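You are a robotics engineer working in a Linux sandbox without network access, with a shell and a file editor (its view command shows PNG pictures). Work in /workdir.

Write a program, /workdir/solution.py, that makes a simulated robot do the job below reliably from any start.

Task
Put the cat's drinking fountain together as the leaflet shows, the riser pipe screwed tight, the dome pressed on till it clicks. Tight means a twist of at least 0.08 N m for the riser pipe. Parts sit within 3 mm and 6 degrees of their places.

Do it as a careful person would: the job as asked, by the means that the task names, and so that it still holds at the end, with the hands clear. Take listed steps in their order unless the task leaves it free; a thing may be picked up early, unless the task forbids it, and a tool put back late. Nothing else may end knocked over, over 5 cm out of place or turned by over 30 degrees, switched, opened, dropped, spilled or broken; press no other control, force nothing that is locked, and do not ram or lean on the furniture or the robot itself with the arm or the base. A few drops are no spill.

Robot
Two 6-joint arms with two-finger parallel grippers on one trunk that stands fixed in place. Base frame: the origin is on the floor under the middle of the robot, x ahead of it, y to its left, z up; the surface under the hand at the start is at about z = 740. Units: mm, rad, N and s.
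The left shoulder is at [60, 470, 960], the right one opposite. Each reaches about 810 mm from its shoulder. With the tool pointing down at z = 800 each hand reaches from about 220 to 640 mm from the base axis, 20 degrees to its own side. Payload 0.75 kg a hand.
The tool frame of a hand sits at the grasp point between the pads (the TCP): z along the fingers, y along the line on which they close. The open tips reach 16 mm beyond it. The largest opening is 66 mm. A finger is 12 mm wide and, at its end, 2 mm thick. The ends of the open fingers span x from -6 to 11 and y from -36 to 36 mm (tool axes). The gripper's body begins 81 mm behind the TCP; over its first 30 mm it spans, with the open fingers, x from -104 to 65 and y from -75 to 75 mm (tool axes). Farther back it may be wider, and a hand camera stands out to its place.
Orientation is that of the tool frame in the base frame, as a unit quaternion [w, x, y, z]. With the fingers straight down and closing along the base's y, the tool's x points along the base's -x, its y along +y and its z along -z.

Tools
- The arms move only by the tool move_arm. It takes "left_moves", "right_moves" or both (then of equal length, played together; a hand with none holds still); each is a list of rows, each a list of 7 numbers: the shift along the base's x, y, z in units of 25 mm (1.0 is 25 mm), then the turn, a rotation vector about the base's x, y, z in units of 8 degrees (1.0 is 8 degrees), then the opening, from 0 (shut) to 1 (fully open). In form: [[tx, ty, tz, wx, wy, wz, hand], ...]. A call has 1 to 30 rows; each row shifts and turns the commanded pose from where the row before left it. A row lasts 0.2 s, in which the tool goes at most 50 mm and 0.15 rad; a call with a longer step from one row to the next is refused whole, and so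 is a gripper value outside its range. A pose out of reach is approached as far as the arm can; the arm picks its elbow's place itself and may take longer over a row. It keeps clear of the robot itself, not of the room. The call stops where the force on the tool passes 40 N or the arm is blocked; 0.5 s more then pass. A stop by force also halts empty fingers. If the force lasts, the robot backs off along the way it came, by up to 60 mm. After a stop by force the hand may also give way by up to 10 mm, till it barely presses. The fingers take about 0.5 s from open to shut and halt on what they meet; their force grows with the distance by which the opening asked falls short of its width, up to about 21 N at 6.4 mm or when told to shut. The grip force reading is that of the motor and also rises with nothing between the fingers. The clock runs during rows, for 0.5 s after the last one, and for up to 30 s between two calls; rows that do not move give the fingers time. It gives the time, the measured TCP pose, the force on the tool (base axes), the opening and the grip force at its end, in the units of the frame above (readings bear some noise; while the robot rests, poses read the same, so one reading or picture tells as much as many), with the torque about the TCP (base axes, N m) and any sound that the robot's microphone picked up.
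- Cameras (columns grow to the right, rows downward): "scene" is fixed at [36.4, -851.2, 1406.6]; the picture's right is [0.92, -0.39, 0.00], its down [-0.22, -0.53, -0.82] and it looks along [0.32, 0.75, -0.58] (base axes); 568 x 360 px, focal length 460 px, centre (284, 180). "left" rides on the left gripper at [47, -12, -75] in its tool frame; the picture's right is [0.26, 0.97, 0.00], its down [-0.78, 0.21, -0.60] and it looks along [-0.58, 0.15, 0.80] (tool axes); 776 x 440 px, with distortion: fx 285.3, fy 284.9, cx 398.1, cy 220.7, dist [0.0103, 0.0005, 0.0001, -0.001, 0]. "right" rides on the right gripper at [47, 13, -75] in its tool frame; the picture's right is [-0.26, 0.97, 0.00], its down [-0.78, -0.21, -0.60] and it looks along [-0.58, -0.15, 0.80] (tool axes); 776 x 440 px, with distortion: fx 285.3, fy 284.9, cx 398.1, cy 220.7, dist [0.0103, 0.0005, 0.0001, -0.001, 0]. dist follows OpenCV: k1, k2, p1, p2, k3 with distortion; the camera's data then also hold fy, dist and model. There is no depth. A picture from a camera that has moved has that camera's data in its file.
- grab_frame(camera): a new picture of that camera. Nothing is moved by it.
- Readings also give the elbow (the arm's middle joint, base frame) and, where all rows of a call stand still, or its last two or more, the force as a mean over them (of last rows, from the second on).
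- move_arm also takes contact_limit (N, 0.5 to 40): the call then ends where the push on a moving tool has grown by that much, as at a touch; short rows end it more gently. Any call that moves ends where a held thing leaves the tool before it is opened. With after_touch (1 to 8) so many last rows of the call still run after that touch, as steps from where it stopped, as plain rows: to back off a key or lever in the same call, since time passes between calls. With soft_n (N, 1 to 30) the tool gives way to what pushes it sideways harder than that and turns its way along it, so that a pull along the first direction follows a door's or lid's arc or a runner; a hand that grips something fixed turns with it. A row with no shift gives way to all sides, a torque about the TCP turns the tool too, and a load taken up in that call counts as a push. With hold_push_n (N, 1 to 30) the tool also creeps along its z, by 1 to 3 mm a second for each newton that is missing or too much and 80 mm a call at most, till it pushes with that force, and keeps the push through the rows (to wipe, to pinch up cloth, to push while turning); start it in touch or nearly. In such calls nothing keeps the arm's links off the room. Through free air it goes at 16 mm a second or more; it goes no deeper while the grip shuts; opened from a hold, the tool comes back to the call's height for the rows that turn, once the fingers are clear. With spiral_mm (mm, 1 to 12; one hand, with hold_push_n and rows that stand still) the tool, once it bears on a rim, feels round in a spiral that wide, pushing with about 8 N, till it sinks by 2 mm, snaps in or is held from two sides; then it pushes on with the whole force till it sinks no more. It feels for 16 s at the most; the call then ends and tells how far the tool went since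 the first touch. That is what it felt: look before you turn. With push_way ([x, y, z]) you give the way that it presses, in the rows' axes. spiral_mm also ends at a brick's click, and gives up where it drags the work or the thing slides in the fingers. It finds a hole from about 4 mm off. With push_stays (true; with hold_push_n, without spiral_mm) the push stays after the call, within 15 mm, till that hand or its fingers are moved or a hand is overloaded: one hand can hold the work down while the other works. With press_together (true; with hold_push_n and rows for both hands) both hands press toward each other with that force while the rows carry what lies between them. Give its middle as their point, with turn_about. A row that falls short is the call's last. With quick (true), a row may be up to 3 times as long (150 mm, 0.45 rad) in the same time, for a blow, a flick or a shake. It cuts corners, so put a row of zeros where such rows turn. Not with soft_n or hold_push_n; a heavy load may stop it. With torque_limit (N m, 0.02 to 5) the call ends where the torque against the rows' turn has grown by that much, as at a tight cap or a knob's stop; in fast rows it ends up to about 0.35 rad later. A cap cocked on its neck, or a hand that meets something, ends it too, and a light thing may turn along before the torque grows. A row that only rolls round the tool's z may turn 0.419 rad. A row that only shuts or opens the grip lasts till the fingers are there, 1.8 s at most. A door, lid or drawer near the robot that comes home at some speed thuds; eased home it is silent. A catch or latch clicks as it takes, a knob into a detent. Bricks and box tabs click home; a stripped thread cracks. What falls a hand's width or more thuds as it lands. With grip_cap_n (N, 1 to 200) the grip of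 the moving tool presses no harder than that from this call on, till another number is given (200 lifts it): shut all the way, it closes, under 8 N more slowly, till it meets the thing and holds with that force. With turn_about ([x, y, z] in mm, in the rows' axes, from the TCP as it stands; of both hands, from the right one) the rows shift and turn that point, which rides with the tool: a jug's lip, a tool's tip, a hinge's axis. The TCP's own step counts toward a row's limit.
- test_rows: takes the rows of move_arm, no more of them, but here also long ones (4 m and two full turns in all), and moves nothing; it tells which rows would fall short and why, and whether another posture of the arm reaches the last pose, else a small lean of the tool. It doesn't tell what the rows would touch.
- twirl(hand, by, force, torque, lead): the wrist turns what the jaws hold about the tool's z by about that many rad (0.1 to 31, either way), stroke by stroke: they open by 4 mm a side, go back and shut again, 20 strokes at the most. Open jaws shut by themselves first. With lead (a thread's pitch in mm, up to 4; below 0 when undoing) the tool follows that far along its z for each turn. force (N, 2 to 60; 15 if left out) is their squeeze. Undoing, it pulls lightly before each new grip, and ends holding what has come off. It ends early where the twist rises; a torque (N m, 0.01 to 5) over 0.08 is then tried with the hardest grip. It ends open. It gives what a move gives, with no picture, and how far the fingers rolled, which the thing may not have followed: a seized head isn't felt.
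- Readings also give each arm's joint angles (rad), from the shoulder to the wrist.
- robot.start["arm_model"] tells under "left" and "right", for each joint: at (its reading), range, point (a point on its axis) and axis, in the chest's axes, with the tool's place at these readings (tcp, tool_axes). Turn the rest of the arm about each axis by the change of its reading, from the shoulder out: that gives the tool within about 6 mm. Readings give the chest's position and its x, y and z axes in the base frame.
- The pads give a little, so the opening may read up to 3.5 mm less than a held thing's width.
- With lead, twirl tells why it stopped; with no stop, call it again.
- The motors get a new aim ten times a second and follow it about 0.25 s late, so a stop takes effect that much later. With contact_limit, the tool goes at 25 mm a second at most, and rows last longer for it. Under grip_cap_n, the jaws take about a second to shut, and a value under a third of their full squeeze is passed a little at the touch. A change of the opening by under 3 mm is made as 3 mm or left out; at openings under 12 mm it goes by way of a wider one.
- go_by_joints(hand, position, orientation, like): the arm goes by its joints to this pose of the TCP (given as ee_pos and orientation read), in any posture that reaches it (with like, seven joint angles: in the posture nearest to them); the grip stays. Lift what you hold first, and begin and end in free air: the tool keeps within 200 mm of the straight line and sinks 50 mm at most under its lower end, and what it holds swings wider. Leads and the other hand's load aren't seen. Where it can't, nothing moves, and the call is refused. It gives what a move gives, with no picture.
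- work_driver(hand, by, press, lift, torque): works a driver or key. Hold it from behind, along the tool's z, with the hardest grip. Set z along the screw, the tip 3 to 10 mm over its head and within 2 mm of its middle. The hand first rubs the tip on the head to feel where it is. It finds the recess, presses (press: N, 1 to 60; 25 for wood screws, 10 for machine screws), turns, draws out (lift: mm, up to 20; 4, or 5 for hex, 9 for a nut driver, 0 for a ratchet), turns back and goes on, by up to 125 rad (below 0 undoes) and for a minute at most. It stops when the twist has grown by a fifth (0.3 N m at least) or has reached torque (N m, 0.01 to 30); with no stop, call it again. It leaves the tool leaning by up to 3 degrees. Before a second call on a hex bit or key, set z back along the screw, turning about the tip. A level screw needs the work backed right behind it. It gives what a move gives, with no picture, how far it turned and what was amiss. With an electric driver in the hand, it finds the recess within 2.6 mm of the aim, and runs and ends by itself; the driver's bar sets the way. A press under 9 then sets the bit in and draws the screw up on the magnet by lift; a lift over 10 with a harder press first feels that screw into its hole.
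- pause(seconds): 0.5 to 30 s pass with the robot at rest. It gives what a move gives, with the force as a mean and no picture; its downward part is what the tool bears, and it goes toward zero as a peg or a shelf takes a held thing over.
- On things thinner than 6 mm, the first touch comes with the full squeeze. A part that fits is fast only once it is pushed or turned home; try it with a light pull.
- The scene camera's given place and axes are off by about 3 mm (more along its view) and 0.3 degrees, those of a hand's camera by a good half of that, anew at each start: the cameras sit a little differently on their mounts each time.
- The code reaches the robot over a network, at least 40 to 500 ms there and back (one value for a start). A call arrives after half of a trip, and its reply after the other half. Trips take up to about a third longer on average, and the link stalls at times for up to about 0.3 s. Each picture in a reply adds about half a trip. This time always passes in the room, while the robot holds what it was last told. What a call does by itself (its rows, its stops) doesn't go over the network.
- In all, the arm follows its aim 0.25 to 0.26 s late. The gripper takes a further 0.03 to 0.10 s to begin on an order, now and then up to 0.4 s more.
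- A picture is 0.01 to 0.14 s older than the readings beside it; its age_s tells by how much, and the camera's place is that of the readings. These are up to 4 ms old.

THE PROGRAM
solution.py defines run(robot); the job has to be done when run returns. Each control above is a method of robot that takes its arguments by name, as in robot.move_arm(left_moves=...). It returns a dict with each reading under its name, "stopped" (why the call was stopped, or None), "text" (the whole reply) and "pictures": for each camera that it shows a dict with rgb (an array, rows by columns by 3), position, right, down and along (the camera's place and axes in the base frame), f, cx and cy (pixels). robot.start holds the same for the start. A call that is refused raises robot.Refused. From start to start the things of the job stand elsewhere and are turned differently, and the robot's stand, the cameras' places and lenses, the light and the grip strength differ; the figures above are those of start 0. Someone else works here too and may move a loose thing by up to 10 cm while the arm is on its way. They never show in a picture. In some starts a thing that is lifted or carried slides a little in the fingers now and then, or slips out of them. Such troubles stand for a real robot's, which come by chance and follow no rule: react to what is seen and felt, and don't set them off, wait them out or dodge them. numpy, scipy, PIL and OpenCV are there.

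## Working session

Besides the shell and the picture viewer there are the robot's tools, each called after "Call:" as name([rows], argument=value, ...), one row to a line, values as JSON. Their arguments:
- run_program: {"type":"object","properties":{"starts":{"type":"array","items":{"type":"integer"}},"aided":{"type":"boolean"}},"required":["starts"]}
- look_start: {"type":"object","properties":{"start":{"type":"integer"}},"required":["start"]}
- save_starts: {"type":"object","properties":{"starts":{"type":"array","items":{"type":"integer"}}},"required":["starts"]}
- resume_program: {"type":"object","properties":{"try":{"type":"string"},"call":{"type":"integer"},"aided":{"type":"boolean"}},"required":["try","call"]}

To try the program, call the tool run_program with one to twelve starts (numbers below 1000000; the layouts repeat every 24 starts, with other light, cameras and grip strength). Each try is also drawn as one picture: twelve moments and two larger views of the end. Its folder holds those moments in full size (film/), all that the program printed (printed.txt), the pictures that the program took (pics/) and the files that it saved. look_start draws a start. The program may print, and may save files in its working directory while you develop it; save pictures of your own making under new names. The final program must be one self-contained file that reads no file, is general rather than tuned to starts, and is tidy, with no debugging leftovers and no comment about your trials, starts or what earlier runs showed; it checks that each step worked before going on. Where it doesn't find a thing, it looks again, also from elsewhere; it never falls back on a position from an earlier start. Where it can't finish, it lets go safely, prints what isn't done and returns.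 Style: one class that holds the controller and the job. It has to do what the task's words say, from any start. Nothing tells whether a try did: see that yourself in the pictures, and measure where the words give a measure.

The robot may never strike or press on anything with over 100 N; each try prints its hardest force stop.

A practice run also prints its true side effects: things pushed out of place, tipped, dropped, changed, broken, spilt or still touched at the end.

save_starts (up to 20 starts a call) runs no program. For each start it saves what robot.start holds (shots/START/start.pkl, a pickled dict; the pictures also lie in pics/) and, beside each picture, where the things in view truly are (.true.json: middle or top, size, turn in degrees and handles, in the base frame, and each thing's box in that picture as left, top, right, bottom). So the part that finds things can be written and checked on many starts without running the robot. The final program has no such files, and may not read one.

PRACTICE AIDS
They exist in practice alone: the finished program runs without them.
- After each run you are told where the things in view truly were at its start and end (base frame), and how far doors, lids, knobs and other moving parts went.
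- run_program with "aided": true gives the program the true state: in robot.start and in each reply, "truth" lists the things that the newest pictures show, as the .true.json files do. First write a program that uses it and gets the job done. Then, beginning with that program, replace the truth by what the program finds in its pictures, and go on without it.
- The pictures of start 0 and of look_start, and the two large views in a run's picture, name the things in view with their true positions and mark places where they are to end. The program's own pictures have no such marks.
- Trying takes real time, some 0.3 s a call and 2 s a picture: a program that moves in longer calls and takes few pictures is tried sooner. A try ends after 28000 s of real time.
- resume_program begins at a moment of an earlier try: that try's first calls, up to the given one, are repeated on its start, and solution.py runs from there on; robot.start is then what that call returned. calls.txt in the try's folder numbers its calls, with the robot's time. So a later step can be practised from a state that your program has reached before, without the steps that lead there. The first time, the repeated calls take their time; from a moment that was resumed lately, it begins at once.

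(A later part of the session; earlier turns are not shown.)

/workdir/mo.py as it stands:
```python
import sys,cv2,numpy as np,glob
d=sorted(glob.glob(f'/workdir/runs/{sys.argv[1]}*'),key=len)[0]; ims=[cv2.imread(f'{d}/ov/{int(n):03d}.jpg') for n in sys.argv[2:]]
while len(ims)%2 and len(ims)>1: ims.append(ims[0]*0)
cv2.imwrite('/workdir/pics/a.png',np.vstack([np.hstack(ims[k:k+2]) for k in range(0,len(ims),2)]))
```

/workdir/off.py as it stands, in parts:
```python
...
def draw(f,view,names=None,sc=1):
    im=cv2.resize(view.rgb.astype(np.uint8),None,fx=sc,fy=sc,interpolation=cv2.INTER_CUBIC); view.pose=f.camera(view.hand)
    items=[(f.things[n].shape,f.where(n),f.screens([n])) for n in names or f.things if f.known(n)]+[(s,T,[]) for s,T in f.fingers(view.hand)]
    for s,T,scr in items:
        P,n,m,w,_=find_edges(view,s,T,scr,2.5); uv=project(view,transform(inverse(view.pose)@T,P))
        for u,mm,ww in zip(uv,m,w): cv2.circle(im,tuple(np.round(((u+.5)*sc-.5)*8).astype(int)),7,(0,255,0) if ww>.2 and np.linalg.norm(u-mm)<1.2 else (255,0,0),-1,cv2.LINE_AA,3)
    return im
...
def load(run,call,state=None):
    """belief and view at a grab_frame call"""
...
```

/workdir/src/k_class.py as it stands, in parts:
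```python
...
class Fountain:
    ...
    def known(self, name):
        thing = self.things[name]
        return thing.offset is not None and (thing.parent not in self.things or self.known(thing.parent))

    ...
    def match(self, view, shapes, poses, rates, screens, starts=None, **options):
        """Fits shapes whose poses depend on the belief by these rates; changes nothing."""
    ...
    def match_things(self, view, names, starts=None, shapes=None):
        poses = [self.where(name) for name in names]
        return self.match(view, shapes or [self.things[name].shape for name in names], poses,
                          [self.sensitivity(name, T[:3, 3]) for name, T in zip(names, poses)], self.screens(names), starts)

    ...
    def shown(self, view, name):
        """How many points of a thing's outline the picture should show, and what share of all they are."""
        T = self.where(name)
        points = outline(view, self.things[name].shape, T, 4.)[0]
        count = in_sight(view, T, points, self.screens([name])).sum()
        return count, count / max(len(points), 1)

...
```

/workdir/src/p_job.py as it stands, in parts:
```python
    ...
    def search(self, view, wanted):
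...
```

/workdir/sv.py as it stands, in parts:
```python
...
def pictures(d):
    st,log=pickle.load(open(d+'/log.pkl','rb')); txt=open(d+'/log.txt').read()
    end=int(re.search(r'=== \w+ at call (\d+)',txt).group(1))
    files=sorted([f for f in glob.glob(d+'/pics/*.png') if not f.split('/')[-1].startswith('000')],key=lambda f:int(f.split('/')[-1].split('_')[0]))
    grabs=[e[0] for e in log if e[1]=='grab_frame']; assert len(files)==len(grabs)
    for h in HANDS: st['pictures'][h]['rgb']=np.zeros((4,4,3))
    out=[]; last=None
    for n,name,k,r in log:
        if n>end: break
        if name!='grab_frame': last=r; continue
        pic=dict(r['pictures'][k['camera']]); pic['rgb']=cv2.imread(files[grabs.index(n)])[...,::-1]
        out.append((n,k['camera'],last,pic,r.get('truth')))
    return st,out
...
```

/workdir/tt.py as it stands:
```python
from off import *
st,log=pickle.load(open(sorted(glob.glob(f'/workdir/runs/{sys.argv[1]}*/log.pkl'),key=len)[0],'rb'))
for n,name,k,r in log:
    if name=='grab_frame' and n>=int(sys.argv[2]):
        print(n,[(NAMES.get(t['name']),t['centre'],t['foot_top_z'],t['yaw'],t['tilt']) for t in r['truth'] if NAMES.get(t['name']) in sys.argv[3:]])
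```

View /workdir/pics/a.png

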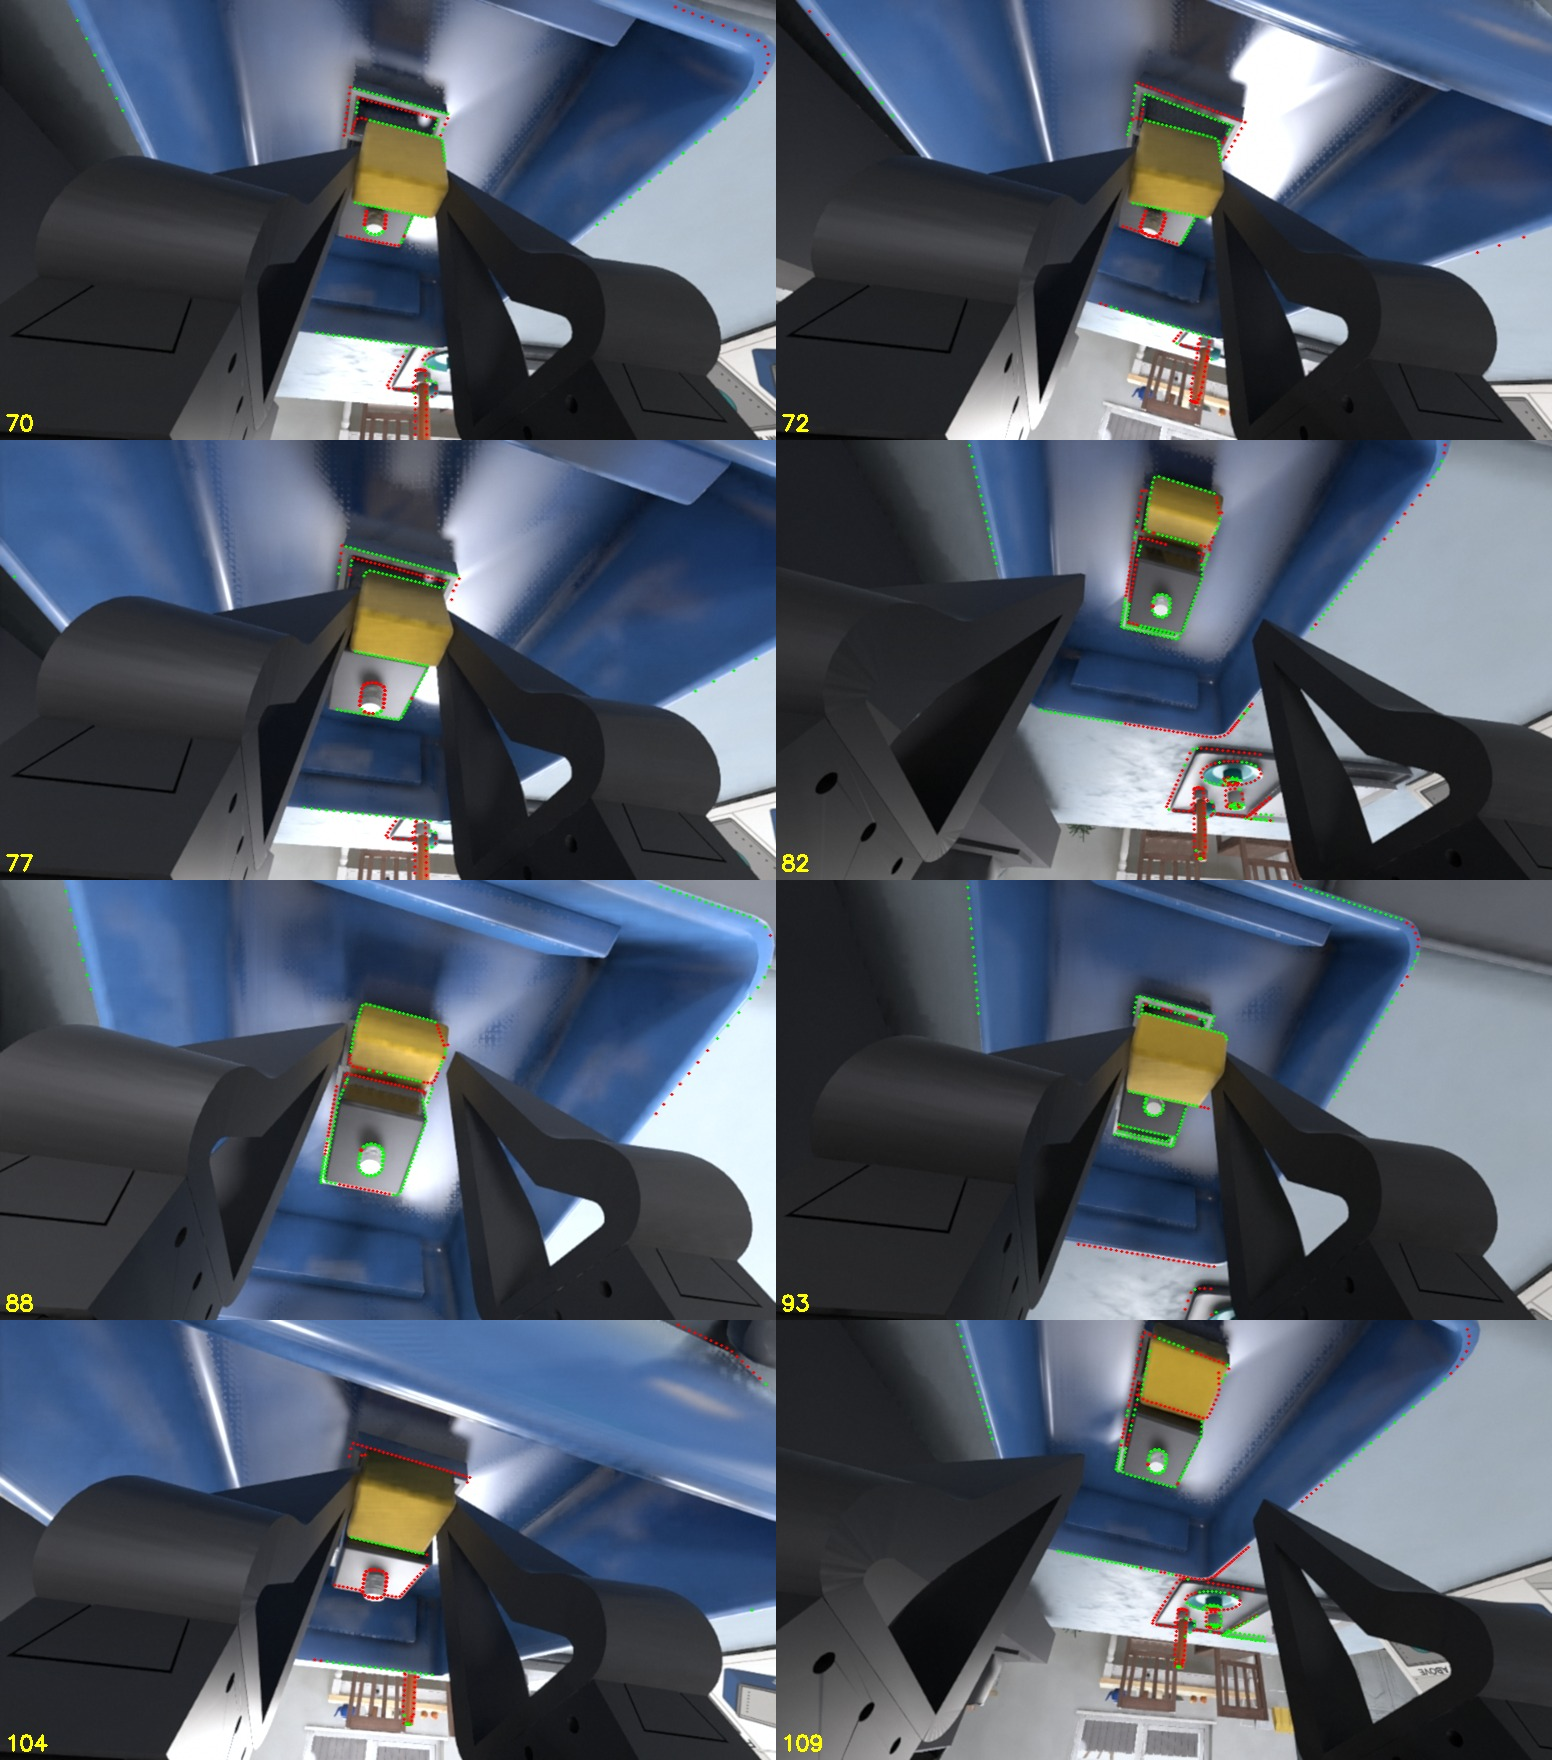

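```bash
cd /workdir && cat > audit.py <<'E'
"""last truth of every part, in the basin's frame: python audit.py RUN..."""
import sys,glob,pickle,numpy as np
N={'water pump':('pump',[(0,0)],766),'foam block':('foam',[(34.55,0),(-34.55,0)],761),'filter deck':('deck',[(0,0)],790),'carbon filter':('filter',[(55,0),(-55,0)],794),'drinking dish':('dish',[(0,0)],809),'spacer':('spacer',[(0,0)],833),'cascade saucer':('saucer',[(0,0)],853),'riser pipe':('pipe',[(0,0)],826),'bubbler dome':('dome',[(0,0)],874)}
for a in sys.argv[1:]:
  for d in sorted(glob.glob(f'/workdir/runs/{a}_start*')):
    try: st,log=pickle.load(open(d+'/log.pkl','rb'))
    except Exception as e: print(d,'no log'); continue
    last={}
    for n,name,k,r in log:
        if name!='grab_frame': continue
        tr=r.get('truth') or []; b=[t for t in tr if t['name']=='fountain basin']
        if b: B=b[0]
        elif 'B' not in dir(): continue
        c,s=np.cos(np.radians(B['yaw'])),np.sin(np.radians(B['yaw']))
        for t in tr:
            if t['name'] in N:
                nm,seats,z=N[t['name']]; p=np.array([[c,s],[-s,c]])@(np.array(t['centre'][:2])-B['centre'][:2])
                if np.abs(p).max()<100:
                    j=int(np.argmin([np.hypot(*(p-q)) for q in seats]))
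                    last[nm,j]=(round(float(np.hypot(*(p-seats[j]))),1),t['centre'][2]-z,t['tilt'],0 if nm in('spacer','saucer','pipe','dome') else (t['yaw']-B['yaw']+90)%180-90,n)
    bad={k:v for k,v in last.items() if v[0]>2.4 or abs(v[1])>1.5 or v[2]>2 or abs(v[3])>3}
    print(d.split('/')[-1],len(last),bad or '')
E
python audit.py 031 032 033 035 036 037
```

```text
031_start1 6 
031_start22 11 
031_start3 11 
031_start7 11 
032_start10 0 
032_start11 11 
032_start14 11 
032_start2 11 
032_start20 11 
032_start21 5 
032_start25 7 {('filter', 1): (3.0, 0.0, 1, 0.0, 346)}
032_start4 11 
032_start5 11 
032_start6 4 {('pump', 0): (1.0, 11.0, 5, 7.0, 152), ('pipe', 0): (5.4, 13.0, 5, 0, 152)}
032_start8 11 
032_start9 1 {('pump', 0): (11.7, 11.0, 1, 1.0, 261)}
033_start10 4 {('pipe', 0): (56.6, -39.0, 89, 0, 220)}
033_start12 11 
033_start13 11 
033_start15 11 
033_start16 11 
033_start17 11 
033_start18 11 
033_start19 11 
033_start21 11 
033_start25 11 
033_start6 11 
033_start9 11 
035_start10 4 
035_start15 11 
035_start23 11 
035_start24 11 
035_start26 11 
035_start27 11 
035_start28 11 
035_start29 11 
035_start30 11 
035_start31 11 
035_start32 11 
035_start33 11 
036_start10 5 
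036_start26 5 
036_start28 5 
036_start34 0 
036_start35 5 
036_start36 5 
037_start37 11 
037_start38 10 
037_start39 11 
037_start40 11 
037_start41 11 
037_start42 11 
037_start43 11 
037_start44 11 
037_start45 11 
037_start46 11 
037_start47 11 
037_start58 11 {('foam', 0): (3.7, 3.0, 91, 0.0, 444)}
```

```bash
cd /workdir && cat > gs.py <<'E'
"""belief vs truth at the gate check and the seated check: python gs.py KIND RUN..."""
import sys,glob,pickle,re,numpy as np
kind=sys.argv[1]; TN={'pump':('water pump',746),'foam':('foam block',746),'filter':('carbon filter',786.6)}[kind]
for a in sys.argv[2:]:
  for d in sorted(glob.glob(f'/workdir/runs/{a}_start*')):
    st,log=pickle.load(open(d+'/log.pkl','rb')); G={n:r for n,name,k,r in log if name=='grab_frame'}
    L=open(d+'/log.txt').read().split('\n'); out=''; n=0; share='';
    for i,l in enumerate(L):
        m=re.match(r'\s+\[(\d+)\] \w+ saw(.*)',l)
        if m:
            n=int(m.group(1)); s=re.search(kind+r'( \d)?:\d+/([\d.]+)(?!.*'+kind+')',l); share=s.group(2) if s else share
        if l.startswith('=== put '+kind): out+='\n'+d[-7:].replace('start','').replace('tart','').strip('_')+' '
        m=re.match(r'\s+'+kind+r'( \d)? off seat \[(.*)\]',l)
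        if m:
            v=np.array(m.group(2).split(),float); B=[t for t in G[n]['truth'] if t['name']=='fountain basin']
            ts=[t for t in G[n]['truth'] if t['name']==TN[0] and B and np.hypot(*(np.array(t['centre'][:2])-B[0]['centre'][:2]))<70]
            t=max(ts,key=lambda t:t['centre'][2]) if ts else None
            mz=re.search(r'miss \[\s*\S+\s+\S+\s+(\S+)',L[i+1])
            out+=f"| xy {np.hypot(*v[:2]):.1f} z {v[2]:.1f} a {np.linalg.norm(v[3:]):.0f} true {t['foot_top_z'][0]-TN[1] if t else -9:.0f}/{t['tilt'] if t else -9} m {mz.group(1) if mz else ''} "
    print(out[1:])
E
python gs.py foam 035 036 037
```

```text
10 | xy 0.5 z 2.0 a 0 true 0/3 m 3.6 | xy 2.3 z 0.2 a 1 true 0/0 m  
10 | xy 1.3 z 2.5 a 1 true 1/2 m 5.1 | xy 0.3 z 1.6 a 1 true 0/0 m  
15 | xy 1.5 z 1.8 a 0 true 1/3 m 2.2 | xy 0.9 z -0.6 a 1 true 0/0 m  
15 | xy 1.1 z 2.4 a 1 true 0/4 m 3.7 | xy 0.5 z 0.4 a 1 true 0/0 m  
23 | xy 1.6 z 1.0 a 0 true 1/0 m 2. | xy 1.2 z -0.9 a 0 true 0/0 m  
23 | xy 4.2 z 0.7 a 1 true 0/1 m 3.2 | xy 1.3 z 0.4 a 2 true 0/0 m  
24 | xy 0.8 z 1.4 a 0 true 1/1 m 3.5 | xy 0.3 z -0.2 a 1 true 0/0 m  
24 | xy 0.8 z 0.7 a 0 true 0/0 m 3.3 | xy 0.9 z 0.1 a 0 true 0/0 m  
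26 | xy 3.0 z 1.5 a 0 true 0/6 m 4.3 | xy 1.8 z 0.1 a 2 true 0/0 m  
26 | xy 1.4 z 0.9 a 1 true 0/3 m 2.7 | xy 1.1 z -0.1 a 0 true 0/0 m  
27 | xy 0.6 z 1.9 a 0 true 2/0 m 2.8 | xy 1.0 z -0.2 a 0 true 0/0 m  
27 | xy 1.4 z 1.9 a 0 true 0/2 m 4.2 | xy 1.6 z 0.7 a 0 true 0/0 m  
28 | xy 1.1 z 0.5 a 0 true 0/0 m 2.7 | xy 1.1 z -0.2 a 0 true 0/0 m  
28 | xy 0.9 z 1.1 a 0 true 0/1 m 3.9 | xy 0.4 z 0.6 a 1 true 0/0 m  
29 | xy 1.1 z 1.1 a 0 true 1/0 m 3.1 | xy 0.4 z -0.0 a 1 true 0/0 m  
29 | xy 2.1 z 3.0 a 0 true 3/0 m 3.3 | xy 2.0 z 0.1 a 0 true 0/0 m  
30 | xy 1.7 z 1.9 a 1 true 1/1 m 4.5 | xy 1.1 z 1.2 a 1 true 0/0 m  
30 | xy 0.8 z 0.9 a 0 true 1/1 m 3. | xy 0.7 z -0.1 a 0 true 0/0 m  
31 | xy 0.7 z 2.6 a 1 true 2/1 m 3.4 | xy 0.7 z 0.3 a 0 true 0/0 m  
31 | xy 3.6 z 3.4 a 1 true 2/7 m 4.9 | xy 1.4 z 0.7 a 1 true 0/0 m  
32 | xy 1.1 z 1.2 a 0 true 0/5 m 3.5 | xy 1.2 z 0.5 a 1 true 0/0 m  
32 | xy 1.1 z 2.0 a 1 true 0/5 m 3. | xy 0.5 z 0.2 a 0 true 0/0 m  
33 | xy 3.3 z 0.9 a 0 true 0/8 m 3.6 | xy 0.5 z 0.2 a 1 true 0/0 m  
33 | xy 2.2 z 4.6 a 0 true 5/0 m 6.8 | xy 0.8 z 2.0 a 1 true 0/0 m  
10 | xy 0.2 z 1.4 a 0 true 1/1 m 3. | xy 0.7 z 0.1 a 0 true 0/0 m  
10 | xy 1.2 z 0.4 a 0 true 0/3 m 3.1 | xy 0.6 z -0.4 a 1 true 0/0 m  
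26 | xy 1.8 z 9.4 a 1 true 9/1 m 4.8 | xy 2.4 z 5.9 a 0 true 6/0 m 3. | xy 1.7 z -0.3 a 1 true 0/0 m  
26 | xy 1.1 z 1.4 a 0 true 1/6 m 2.4 | xy 1.1 z -0.3 a 0 true 0/0 m  
28 | xy 1.9 z 2.2 a 0 true 2/0 m 3.2 | xy 0.7 z 0.4 a 1 true 0/0 m  
28 | xy 2.3 z -0.2 a 1 true 0/1 m 2. | xy 0.1 z -0.6 a 1 true 0/0 m  

35 | xy 1.4 z 1.8 a 1 true 1/1 m 3.4 | xy 0.4 z 0.3 a 1 true 0/0 m  
35 | xy 2.0 z 1.4 a 0 true 0/6 m 1.9 | xy 1.1 z -1.0 a 0 true 0/0 m  
36 | xy 0.9 z 1.4 a 0 true 1/1 m 3.6 | xy 1.5 z -0.0 a 0 true 0/0 m  
36 | xy 1.4 z 0.1 a 0 true 0/1 m 2.4 | xy 0.3 z -0.2 a 1 true 0/0 m  
37 | xy 0.7 z 0.2 a 0 true 0/1 m 3.1 | xy 1.3 z -0.0 a 1 true 0/0 m  
37 | xy 0.5 z 0.7 a 0 true 0/1 m 2.8 | xy 0.4 z -0.2 a 1 true 0/0 m  
38 | xy 1.6 z 0.6 a 0 true 0/0 m 3.2 | xy 1.1 z 0.3 a 0 true 0/0 m  
38 | xy 0.4 z 0.8 a 0 true 0/1 m 3.5 | xy 0.3 z 0.0 a 1 true 0/0 m  
39 | xy 1.2 z 0.8 a 0 true 0/1 m 4.1 | xy 1.6 z 1.0 a 2 true 0/0 m  
39 | xy 1.2 z 2.9 a 0 true 2/0 m 4.2 | xy 0.4 z 1.0 a 0 true 0/0 m  
40 | xy 0.1 z 0.7 a 0 true 0/2 m 3.7 | xy 0.1 z 0.2 a 0 true 0/0 m  
40 | xy 2.1 z 2.3 a 0 true 0/6 m 4.8 | xy 0.4 z 0.9 a 0 true 0/0 m  
41 | xy 0.7 z 0.9 a 0 true 0/2 m 2.6 | xy 1.3 z -0.6 a 1 true 0/0 m  
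41 | xy 1.6 z 0.0 a 0 true 0/0 m 3.3 | xy 1.7 z 0.1 a 1 true 0/0 m  
42 | xy 4.7 z 2.1 a 1 true 0/9 m 4.7 | xy 1.4 z 0.1 a 2 true 0/0 m  
42 | xy 0.6 z 1.5 a 0 true 3/2 m 2.1 | xy 1.0 z -0.8 a 0 true 0/0 m  
43 | xy 1.2 z 1.0 a 0 true 0/0 m 3.8 | xy 1.9 z 0.6 a 0 true 0/0 m  
43 | xy 1.3 z 1.9 a 0 true 0/4 m 4.4 | xy 0.5 z 1.4 a 1 true 0/0 m  
44 | xy 1.4 z -0.2 a 1 true 0/3 m 2.7 | xy 2.0 z -0.2 a 1 true 0/0 m  
44 | xy 1.2 z 2.2 a 0 true 0/1 m 4. | xy 0.3 z 0.9 a 1 true 0/0 m  
45 | xy 0.8 z 0.2 a 0 true 0/0 m 3.1 | xy 0.8 z -0.1 a 1 true 0/0 m  
45 | xy 1.3 z 2.4 a 0 true 2/0 m 3.4 | xy 0.7 z 0.5 a 1 true 0/0 m  
46 | xy 0.9 z 1.9 a 0 true 1/2 m 3.6 | xy 1.1 z 0.2 a 0 true 0/0 m  
46 | xy 1.9 z 1.9 a 0 true 0/7 m 3.1 | xy 1.0 z 0.2 a 1 true 0/0 m  
47 | xy 2.0 z 1.2 a 0 true 1/0 m 3.5 | xy 0.7 z 0.3 a 1 true 0/0 m  
47 | xy 2.1 z 1.7 a 1 true 0/5 m 3.5 | xy 0.8 z 0.1 a 0 true 0/0 m  
58 | xy 5.9 z 5.9 a 3 true 8/9 m 8.6 | xy 9.8 z -0.8 a 4 true 1/52 m 1.1 | xy 10.8 z -1.3 a 6 true 1/52 m  
58 | xy 0.9 z 3.6 a 1 true 11/94 m 6.6 | xy 1.4 z 2.6 a 2 true 9/91 m  
58 | xy 0.5 z 2.2 a 0 true 9/91 m 3. | xy 1.4 z -0.0 a 0 true 9/91 m  
```

```bash
cd /workdir && cat > /tmp/d.py <<'E'
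import sys,glob,re,numpy as np
for kind in ('foam','pump','filter','deck','dish','spacer','saucer'):
  R=[]
  for a in ('033','035','036','037'):
    for d in sorted(glob.glob(f'/workdir/runs/{a}_start*')):
        L=open(d+'/log.txt').read().split('\n')
        for i,l in enumerate(L):
            if l.startswith('    tuck '+kind):
                j=i+1
                while ' saw ' not in L[j] and 'NOT' not in L[j]: j+=1
                ms=[]
                while 'off seat' not in L[j] and j<len(L)-1:
                    m=re.search(r'miss \[(.*?)\]',L[j]); j+=1
                    if m: ms.append(float(m.group(1).split()[2]))
                m=re.search(r'off seat \[(.*)\]',L[j])
                if m and len(ms)==4:
                    g=float(l.split()[-2]); R.append(ms+[float(m.group(1).split()[2])-g])
  R=np.array(R); print(kind,len(R),'dip miss pct',np.percentile(R[:,0],[5,25,50,75,95]).round(1),'slide',np.percentile(R[:,1],[5,25,50,75,95]).round(1),'depth',np.percentile(R[:,4],[5,25,50,75,90,95]).round(1))
  print('   poor:',R[R[:,4]>(-4 if kind!='filter' else -2)].round(1).tolist())
E
python /tmp/d.py; python gs.py pump 037 | cut -c1-200
```

```text
foam 86 dip miss pct [-0.2  1.2  1.8  2.5  3.6] slide [-1.3 -0.2  0.6  1.6  2.8] depth [-8.8 -8.  -7.3 -6.7 -6.  -3.4]
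   poor: [[3.9, 3.7, 5.5, 9.2, 1.3], [2.8, 1.7, 4.6, 8.0, 0.0], [2.5, 4.4, 5.0, 8.0, 0.4], [3.1, 2.7, 2.0, 5.4, -3.1], [1.8, 1.9, 1.8, 2.7, -3.1]]
pump 42 dip miss pct [0.  0.7 1.3 1.9 3. ] slide [-1.5 -1.  -0.5 -0.   0.4] depth [-8.2 -7.9 -7.6 -6.7 -5.  -4.1]
   poor: [[0.0, -0.1, 1.5, 3.9, -3.8], [2.4, 0.0, 1.9, 3.1, -3.7]]
filter 79 dip miss pct [-0.9 -0.3  0.1  0.8  2.1] slide [-2.1 -0.9 -0.2  0.6  3.5] depth [-4.2 -3.8 -3.5 -2.9 -2.   0.2]
   poor: [[3.7, 2.3, 4.8, 7.4, 0.8], [1.8, 5.5, 5.1, 7.6, 0.7], [2.0, 1.4, 1.6, 4.4, -1.7], [0.8, 2.7, 6.2, 8.2, 1.7], [2.1, 1.0, 2.0, 4.5, -1.5], [-0.3, 3.9, 5.2, 7.5, 0.2], [1.9, 5.6, 5.3, 7.7, 0.5], [1.9, -0.9, 2.4, 5.3, -1.7]]
deck 42 dip miss pct [-3.3 -1.7 -0.   0.8  1.6] slide [-1.2  0.8  1.8  2.9  4.2] depth [-11.3  -9.4  -8.8  -7.8  -6.7  -6.6]
   poor: []
dish 34 dip miss pct [-4.7 -1.  -0.6  0.   1.9] slide [-0.5  0.3  1.4  2.   3.9] depth [-10.7  -9.5  -8.5  -6.9  -6.   -5.5]
   poor: [[0.8, 1.5, 0.5, 4.5, -3.7]]
spacer 38 dip miss pct [-1.   0.   0.4  1.   2.3] slide [0.4 1.2 2.  2.8 4. ] depth [-10.6  -9.9  -9.2  -8.1  -5.5  -1.2]
   poor: [[-0.8, 3.7, 3.4, 6.2, -1.2], [0.7, 0.6, 3.2, 6.6, -1.1], [2.3, 3.8, 3.8, 7.7, -0.6]]
saucer 34 dip miss pct [-2.1 -0.4  0.2  1.   1.4] slide [-0.1  1.2  2.2  3.6  4.4] depth [-11.   -9.6  -8.6  -7.8  -5.2  -4.6]
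   poor: [[1.4, 2.6, 2.9, 4.4, -3.6]]
37 | xy 0.4 z 1.4 a 0 true 0/1 m 4.2 | xy 1.1 z 1.7 a 1 true 0/0 m  
38 | xy 1.1 z 4.9 a 1 true 4/0 m 4.4 | xy 0.3 z 1.8 a 1 true 0/0 m  
39 | xy 0.5 z 0.9 a 1 true 0/1 m 3.6 | xy 0.4 z 0.7 a 1 true 0/0 m  
40 | xy 0.9 z 0.9 a 1 true 0/0 m 4. | xy 0.6 z 1.4 a 0 true 0/0 m  
41 | xy 0.4 z 3.3 a 0 true 3/0 m 3.7 | xy 0.8 z 1.7 a 1 true 0/0 m  
42 | xy 0.1 z 1.4 a 0 true 0/1 m 4.2 | xy 0.5 z 1.6 a 1 true 0/0 m  
43 | xy 0.7 z 1.8 a 0 true 0/1 m 4.9 | xy 0.7 z 2.9 a 1 true 0/0 m  
44 | xy 1.0 z 2.0 a 2 true 0/1 m 6. | xy 0.6 z 3.3 a 1 true 0/0 m 0.1 | xy 0.6 z 3.5 a 2 true 0/0 m  
44 | xy 0.7 z 1.4 a 1 true 0/1 m 4.4 | xy 0.7 z 2.5 a 1 true 0/0 m  
45 | xy 1.3 z 1.4 a 3 true 0/1 m 5.6 | xy 0.6 z 2.1 a 1 true 0/0 m  
46 | xy 0.6 z 4.0 a 1 true 2/1 m 4.2 | xy 0.6 z 2.6 a 1 true 0/0 m  
47 | xy 1.0 z 1.1 a 0 true 0/1 m 4.1 | xy 1.0 z 1.3 a 1 true 0/0 m  
58 | xy 0.9 z 1.5 a 0 true 0/1 m 4. | xy 0.9 z 1.6 a 1 true 0/0 m  
```

```bash
cd /workdir && python mo.py 037_start43 32 34 36 45 && cat > /tmp/a.py <<E
from off import *
f,v=load('037_start43',34)
for names in (['basin'],['basin','pump']):
    r=f.match_things(v,names); print([(c.count,round(c.share,2)) for c in r.scores],r.surprise,r.sought)
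im=draw(f,v); f,v=load('037_start43',36); f2,_=load('037_start43',34); print(f.known('basin'))
r=f.match_things(v,['basin']); print([(c.count,round(c.share,2)) for c in r.scores],r.surprise,r.sought, f.shown(v,'basin'))
E
cp /tmp/a.py /workdir/t19.py; OMP_NUM_THREADS=1 python t19.py; cat ev.py; grep -h slipped runs/03*/log.txt | sort | uniq -c
```

```text
[(211, np.float64(0.11))] 1.602499347810691 [False]
[(212, np.float64(0.11)), (68, np.float64(0.88))] 1.742680002308547 [False, False]
True
[(221, np.float64(0.12))] 1.0241118193457488 [False] (np.int64(220), np.float64(0.7006369426751592))
"""offline: shares of a thing in the pictures taken while it was the job at hand"""
from off import *
import re
def calls_of(run,name):
    d=sorted(glob.glob(f'/workdir/runs/{run}*'),key=len)[0]; txt=open(d+'/log.txt').read()
    marks=[(m.group(1),int(m.group(2))) for m in re.finditer(r'=== (.*) at call (\d+)',txt)]
    marks=[m for m in marks if not m[0].startswith(('put','press'))]; out=[]
    for (n,a),(_,b) in zip(marks,marks[1:]):
        if n.split()[0]==name.split()[0]: out+=[(n,c) for c in range(a+1,b+1) if glob.glob(d+f'/st/{c:03d}.pkl')]
    return out
def evaluate(runs,name,variants,only=None):
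    for run in runs:
        for n,c in calls_of(run,only or name):
            n=name if only else n
            f,v=load(run,c)
            if not f.known(n) or f.shown(v,n)[0]<16: continue
            others=[m for m in PARTS if m!=n and f.known(m) and f.shown(v,m)[0]>=16 and f.faces(v,m) and f.match_things(v,[m]).scores[0].share>.7]
            ts=[T for m,T in name_truth(f.truth).items() if m.split()[0]==n.split()[0]]
            row=[]
            for s in variants:
                f.things[n].shape=s; r=f.match_things(v,[n]+others); T=r.poses[0]
                e=min([T[:3,3]-t[:3,3] for t in ts],key=np.linalg.norm) if ts else np.zeros(3)
                row.append(f'{r.scores[0].share:.2f} S{r.surprise:3.0f} {e[0]:5.1f}{e[1]:5.1f}{e[2]:5.1f}')
            print(run,c,'held' if f.things[n].parent in HANDS else '    ',' | '.join(row))
      1 the dish slipped out of the fingers
      2 the filter 1 slipped out of the fingers
      1 the filter 2 slipped out of the fingers
      1 the pipe slipped out of the fingers
      1 the pump slipped out of the fingers
```

View /workdir/pics/a.png

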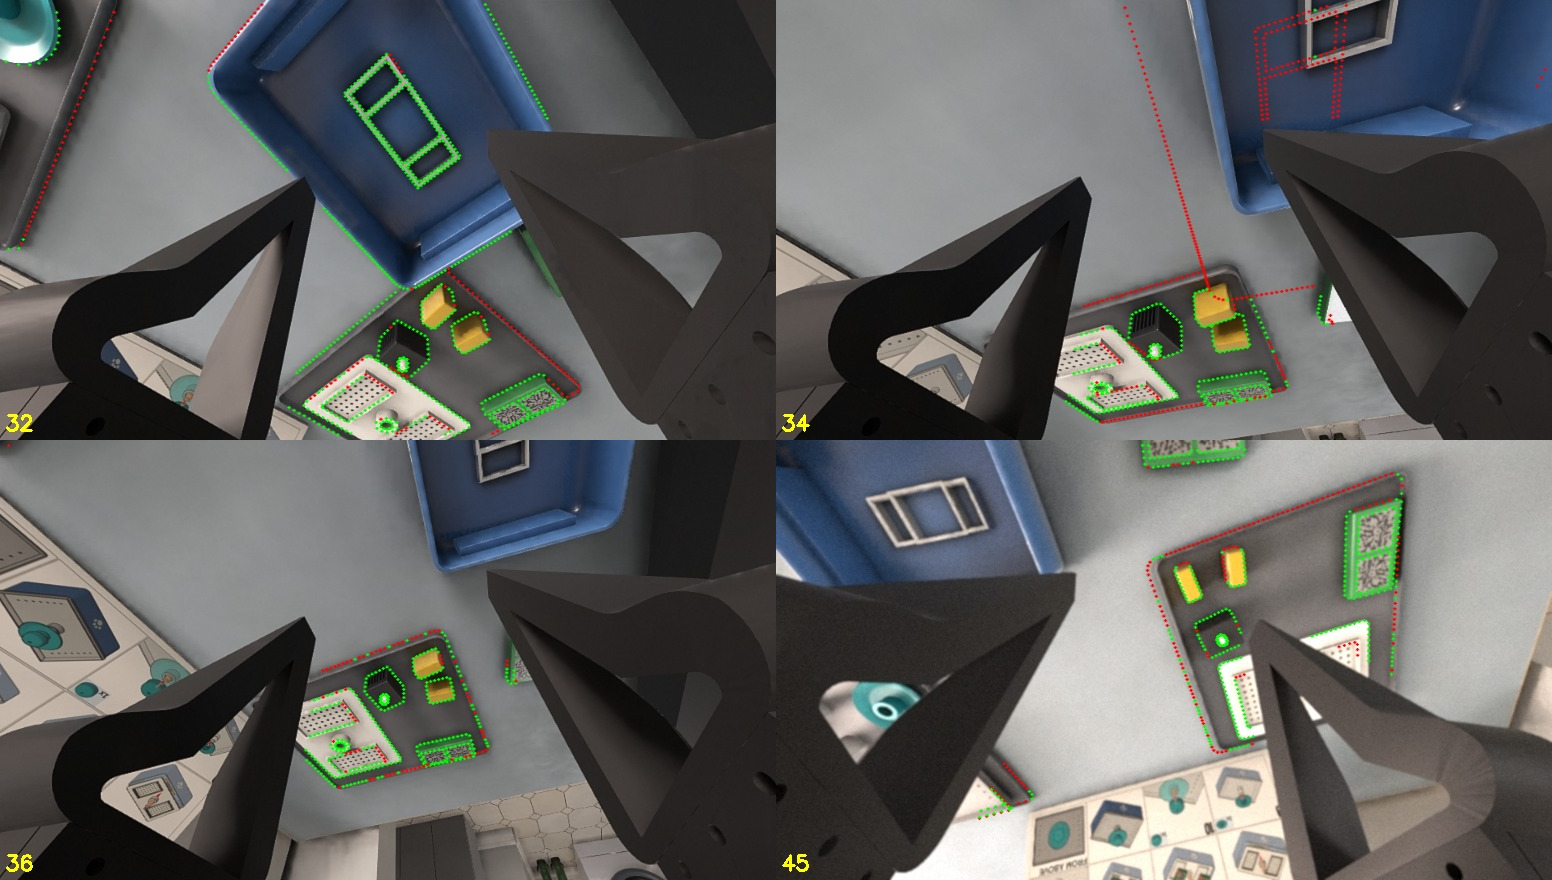

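```bash
cd /workdir && cat t16.py; OMP_NUM_THREADS=1 python t16.py 037 2>&1 | cut -c1-260; OMP_NUM_THREADS=1 python t16.py 035 2>&1 | cut -c1-260;  OMP_NUM_THREADS=1 python t16.py 033 2>&1 | cut -c1-260
cat > /tmp/e.py <<'E'
import glob,re,collections
C=collections.defaultdict(collections.Counter)
order=('basin','pump','foam 1','foam 2','pipe','deck','filter 1','filter 2','dish','spacer','saucer','dome')
for d in sorted(glob.glob('/workdir/runs/03[357]_start*')):
    L=open(d+'/log.txt').read().split('\n')
    for i,l in enumerate(L):
        m=re.match('=== put (.*) at',l)
        if m:
            done=order[:order.index(m.group(1))]; pics=collections.OrderedDict()
            for x in L[i+1:i+14]:
                k=re.match(r'\s+\[(\d+)\] \w+ saw (.*) S ',x)
                if k: pics.setdefault(k.group(1),[]).extend(n for n in done if n+':' in k.group(2))
            p=list(pics.values())[:2]
            C[m.group(1)][tuple(bool(x) for x in p)]+=1
            C[m.group(1)].update(p[0])
for k,v in C.items(): print(k,dict(v))
E
python /tmp/e.py
```

```text
"""things that moved between pictures while no hand was near"""
import pickle,glob,sys,numpy as np
for d in sorted(sum([glob.glob(f'runs/{r}_start*') for r in sys.argv[1:]],[])):
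    try: st,log=pickle.load(open(d+'/log.pkl','rb'))
    except Exception: continue
    first={}; out=[]
    gripped=set()
    for n,name,k,r in [(0,'grab_frame',0,st)]+log:
        for h in ('left','right'):
            if h+'_grip_force' in r and r[h+'_grip_force']>2 and r[h+'_finger_gap']>1.5:
                p=np.array(r[h+'_ee_pos'])
                for key,c in first.items():
                    if np.hypot(*(p[:2]-c[:2]))<(115 if 'basin' in key else 40): gripped.add(key)
        if name!='grab_frame' or 'truth' not in r: continue
        for t in r['truth']:
            if t['name'] in('foam block','carbon filter'): continue
            c=np.array(t['centre']); key=t['name']
            if key in first and key not in gripped and np.linalg.norm(c-first[key])>8: out.append((n,key,first[key][:2].tolist(),c[:2].tolist(),t['yaw']))
            if key not in gripped: first[key]=c
    print(d,out)
runs/037_start37 []
runs/037_start38 []
runs/037_start39 []
runs/037_start40 []
runs/037_start41 []
runs/037_start42 []
runs/037_start43 []
runs/037_start44 []
runs/037_start45 []
runs/037_start46 []
runs/037_start47 []
runs/037_start58 []
runs/035_start10 [(36, 'water pump', [483.0, 129.0], [499.0, 155.0], -83.0)]
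runs/035_start15 []
runs/035_start23 []
runs/035_start24 [(44, 'water pump', [485.0, 124.0], [493.0, 129.0], -81.0), (44, 'filter deck', [603.0, 207.0], [610.0, 214.0], -89.0), (44, 'filter tray', [535.0, 207.0], [543.0, 213.0], -89.0)]
runs/035_start26 []
runs/035_start27 []
runs/035_start28 []
runs/035_start29 []
runs/035_start30 []
runs/035_start31 []
runs/035_start32 []
runs/035_start33 []
runs/033_start10 []
runs/033_start12 []
runs/033_start13 []
runs/033_start15 []
runs/033_start16 []
runs/033_start17 []
runs/033_start18 []
runs/033_start19 []
runs/033_start21 [(31, 'cascade saucer', [448.0, -101.0], [443.0, -109.0], -88.0), (31, 'riser pipe', [423.0, -195.0], [421.0, -211.0], -86.0), (31, 'bubbler dome', [445.0, -265.0], [447.0, -274.0], -87.0), (31, 'dish tray', [535.0, -173.0], [531.0, -181.0], -
runs/033_start25 []
runs/033_start6 []
runs/033_start9 []
pump {(True, True): 37, 'basin': 37}
foam 1 {(True, True): 37, 'basin': 33, 'pump': 35}
foam 2 {(True, True): 36, 'basin': 32, 'pump': 34, 'foam 1': 4}
pipe {(True, True): 38, 'basin': 38, 'pump': 34, 'foam 2': 24, 'foam 1': 20}
deck {(False, False): 37}
filter 1 {(True, True): 34, 'basin': 20, 'deck': 33}
filter 2 {(True, True): 34, 'basin': 16, 'deck': 23, 'filter 1': 34}
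dish {(False, False): 34}
spacer {(True, True): 35, 'dish': 35}
saucer {(True, True): 34, 'dish': 34}
dome {(True, True): 33, 'dish': 33, 'saucer': 33}
```

```bash
cd /workdir && OMP_NUM_THREADS=1 python tt.py 037_start43 18 basin | head -8; cat > t20.py <<'E'
"""every jump of a thing between two pictures with no gripping near it in between"""
import pickle,glob,sys,re,numpy as np
for d in sorted(sum([glob.glob(f'runs/{r}_start*') for r in sys.argv[1:]],[])):
    try: st,log=pickle.load(open(d+'/log.pkl','rb'))
    except Exception: continue
    marks=[(int(m.group(2)),m.group(1)) for m in re.finditer(r'=== (.*) at call (\d+)',open(d+'/log.txt').read())]
    seen={}; out=[]; grips=[]
    for n,name,k,r in [(0,'grab_frame',0,st)]+log:
        for h in ('left','right'):
            if h+'_grip_force' in r and r[h+'_grip_force']>2 and r[h+'_finger_gap']>1.5: grips.append((n,np.array(r[h+'_ee_pos'])))
        if name!='grab_frame' or 'truth' not in r: continue
        for t in r['truth']:
            c=np.array(t['centre']); L=seen.setdefault(t['name'],[]); two=t['name'] in('foam block','carbon filter')
            if len(L)<1+two and all(np.linalg.norm(c-e[1])>12 for e in L) and n<25: L.append([n,c]); continue
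            if not L: continue
            cand=[e for e in L if e[0]<n] or L
            e=min(cand,key=lambda e:np.linalg.norm(c-e[1]))
            if np.linalg.norm(c-e[1])>25 and not any(np.hypot(*(p-c)[:2])<(115 if 'basin' in t['name'] else 50) for m,p in grips if m>e[0]):
                out.append((t['name'],e[0],n,[m for k,m in marks if k<n][-1:],round(float(np.linalg.norm(c-e[1])))))
            e[:]=n,c
    if out: print(d,out)
E
python t20.py 031 032 033 035 036 037
```

```text
18 [('basin', [531.0, -96.0, 771.0], [740.0, 802.0], -97.0, 0)]
20 [('basin', [531.0, -96.0, 771.0], [740.0, 802.0], -97.0, 0)]
22 [('basin', [531.0, -96.0, 771.0], [740.0, 802.0], -97.0, 0)]
32 [('basin', [315.0, -39.0, 771.0], [740.0, 802.0], -98.0, 0)]
34 [('basin', [281.0, -102.0, 771.0], [740.0, 802.0], -98.0, 0)]
36 [('basin', [281.0, -102.0, 771.0], [740.0, 802.0], -98.0, 0)]
39 [('basin', [281.0, -102.0, 771.0], [740.0, 802.0], -98.0, 0)]
41 [('basin', [281.0, -102.0, 771.0], [740.0, 802.0], -98.0, 0)]
runs/031_start1 [('foam block', 108, 110, ['foam 2'], 90), ('foam block', 121, 124, ['put foam 2'], 296)]
runs/031_start22 [('foam block', 79, 81, ['put foam 1'], 142), ('carbon filter', 295, 297, ['put filter 1'], 99)]
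runs/031_start3 [('foam block', 68, 70, ['put foam 1'], 76), ('carbon filter', 248, 251, ['put filter 1'], 97)]
runs/031_start7 [('foam block', 98, 101, ['put foam 2'], 240), ('carbon filter', 261, 264, ['put filter 2'], 392)]
runs/032_start11 [('fountain basin', 41, 50, ['basin'], 36), ('foam block', 85, 88, ['put foam 1'], 114), ('carbon filter', 276, 279, ['put filter 1'], 170)]
runs/032_start14 [('foam block', 109, 111, ['put foam 2'], 178), ('carbon filter', 245, 248, ['put filter 1'], 111)]
runs/032_start2 [('water pump', 41, 43, ['pump'], 68), ('water pump', 56, 59, ['put pump'], 54), ('foam block', 93, 95, ['put foam 1'], 99), ('carbon filter', 288, 290, ['put filter 2'], 422)]
runs/032_start20 [('foam block', 76, 78, ['put foam 1'], 79), ('carbon filter', 267, 269, ['put filter 1'], 97)]
runs/032_start21 [('foam block', 150, 153, ['put foam 2'], 345)]
runs/032_start25 [('fountain basin', 44, 46, ['basin'], 65), ('foam block', 141, 144, ['put foam 2'], 205), ('carbon filter', 325, 327, ['put filter 2'], 430)]
runs/032_start4 [('foam block', 88, 90, ['put foam 2'], 342), ('carbon filter', 262, 264, ['put filter 2'], 379)]
runs/032_start5 [('foam block', 89, 92, ['put foam 2'], 264), ('carbon filter', 262, 264, ['put filter 2'], 317)]
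runs/032_start6 [('water pump', 32, 34, ['pump'], 61), ('foam block', 70, 72, ['put foam 1'], 104)]
runs/032_start8 [('foam block', 93, 96, ['put foam 2'], 203), ('carbon filter', 271, 273, ['put filter 2'], 327)]
runs/033_start10 [('foam block', 94, 96, ['put foam 2'], 152), ('riser pipe', 161, 164, ['put pipe'], 74)]
runs/033_start12 [('foam block', 91, 94, ['put foam 2'], 221), ('carbon filter', 214, 216, ['filter 1'], 80), ('carbon filter', 250, 252, ['put filter 2'], 312)]
runs/033_start13 [('foam block', 105, 108, ['put foam 2'], 364), ('carbon filter', 305, 307, ['put filter 2'], 433)]
runs/033_start15 [('foam block', 102, 105, ['put foam 2'], 298), ('carbon filter', 304, 306, ['put filter 1'], 172)]
runs/033_start16 [('foam block', 66, 68, ['put foam 1'], 154), ('carbon filter', 279, 281, ['put filter 2'], 370)]
runs/033_start17 [('foam block', 67, 69, ['put foam 1'], 144), ('carbon filter', 270, 272, ['put filter 2'], 357)]
runs/033_start18 [('foam block', 90, 93, ['put foam 2'], 362), ('carbon filter', 269, 271, ['put filter 2'], 369)]
runs/033_start19 [('foam block', 77, 79, ['put foam 1'], 76), ('carbon filter', 243, 245, ['put filter 1'], 230)]
runs/033_start21 [('foam block', 102, 105, ['put foam 2'], 352), ('carbon filter', 254, 256, ['put filter 1'], 98)]
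runs/033_start25 [('foam block', 116, 118, ['put foam 2'], 213), ('carbon filter', 273, 275, ['filter 1'], 57), ('carbon filter', 317, 319, ['put filter 2'], 422)]
runs/033_start6 [('foam block', 69, 71, ['put foam 1'], 105), ('foam block', 106, 110, ['pipe'], 68), ('carbon filter', 273, 275, ['put filter 2'], 388)]
runs/033_start9 [('foam block', 95, 97, ['put foam 2'], 161), ('carbon filter', 273, 275, ['put filter 2'], 299)]
runs/035_start10 [('water pump', 34, 36, ['pump'], 31), ('foam block', 98, 100, ['put foam 2'], 211)]
runs/035_start15 [('foam block', 90, 93, ['put foam 2'], 300), ('carbon filter', 270, 272, ['put filter 1'], 174)]
runs/035_start23 [('foam block', 116, 118, ['put foam 2'], 321), ('carbon filter', 308, 310, ['put filter 2'], 380)]
runs/035_start24 [('foam block', 80, 83, ['put foam 1'], 125), ('carbon filter', 285, 287, ['put filter 1'], 242)]
runs/035_start26 [('foam block', 101, 103, ['put foam 1'], 101), ('carbon filter', 296, 298, ['put filter 2'], 419)]
runs/035_start27 [('foam block', 82, 84, ['foam 1'], 70), ('foam block', 82, 84, ['foam 1'], 50), ('foam block', 97, 100, ['put foam 1'], 92), ('carbon filter', 298, 300, ['put filter 1'], 100)]
runs/035_start28 [('foam block', 106, 108, ['put foam 2'], 294), ('carbon filter', 472, 474, ['filter 1'], 91), ('carbon filter', 493, 495, ['put filter 1'], 159)]
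runs/035_start29 [('foam block', 95, 97, ['put foam 2'], 198), ('carbon filter', 287, 289, ['put filter 2'], 316)]
runs/035_start30 [('foam block', 94, 97, ['put foam 2'], 190), ('carbon filter', 277, 279, ['put filter 2'], 385)]
runs/035_start31 [('foam block', 97, 99, ['put foam 2'], 182), ('carbon filter', 283, 285, ['put filter 2'], 281)]
runs/035_start32 [('foam block', 91, 94, ['put foam 2'], 200), ('carbon filter', 248, 250, ['put filter 1'], 96)]
runs/035_start33 [('foam block', 142, 144, ['put foam 2'], 166), ('carbon filter', 313, 316, ['put filter 1'], 93)]
runs/036_start10 [('foam block', 93, 95, ['put foam 2'], 143)]
runs/036_start26 [('foam block', 68, 70, ['put foam 1'], 97), ('foam block', 94, 96, ['foam 2'], 60)]
runs/036_start28 [('foam block', 105, 107, ['put foam 2'], 296)]
runs/036_start35 [('foam block', 75, 77, ['put foam 1'], 116)]
runs/036_start36 [('foam block', 91, 93, ['put foam 2'], 279)]
runs/037_start37 [('foam block', 94, 97, ['put foam 2'], 347), ('carbon filter', 281, 283, ['put filter 2'], 528)]
runs/037_start38 [('foam block', 99, 102, ['put foam 2'], 233), ('carbon filter', 284, 287, ['put filter 2'], 288)]
runs/037_start39 [('foam block', 99, 102, ['put foam 2'], 288), ('carbon filter', 276, 278, ['put filter 2'], 483)]
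runs/037_start40 [('foam block', 94, 97, ['put foam 2'], 289), ('carbon filter', 275, 277, ['put filter 2'], 368)]
runs/037_start41 [('foam block', 101, 103, ['put foam 2'], 211), ('carbon filter', 248, 250, ['put filter 1'], 108)]
runs/037_start42 [('foam block', 96, 99, ['put foam 2'], 363), ('carbon filter', 250, 253, ['put filter 1'], 94)]
runs/037_start43 [('fountain basin', 32, 34, ['basin'], 72), ('foam block', 120, 122, ['put foam 1'], 76), ('carbon filter', 295, 297, ['put filter 1'], 228)]
runs/037_start44 [('foam block', 126, 128, ['put foam 1'], 84), ('carbon filter', 312, 315, ['put filter 1'], 94)]
runs/037_start45 [('foam block', 95, 98, ['foam 2'], 75), ('foam block', 129, 131, ['put foam 2'], 318), ('carbon filter', 292, 294, ['put filter 1'], 100)]
runs/037_start46 [('foam block', 79, 81, ['put foam 1'], 171), ('carbon filter', 264, 266, ['put filter 1'], 104)]
runs/037_start47 [('foam block', 91, 94, ['put foam 2'], 315), ('carbon filter', 256, 259, ['put filter 1'], 102)]
runs/037_start58 [('foam block', 118, 120, ['put foam 2'], 140), ('carbon filter', 271, 274, ['put filter 1'], 98)]
```

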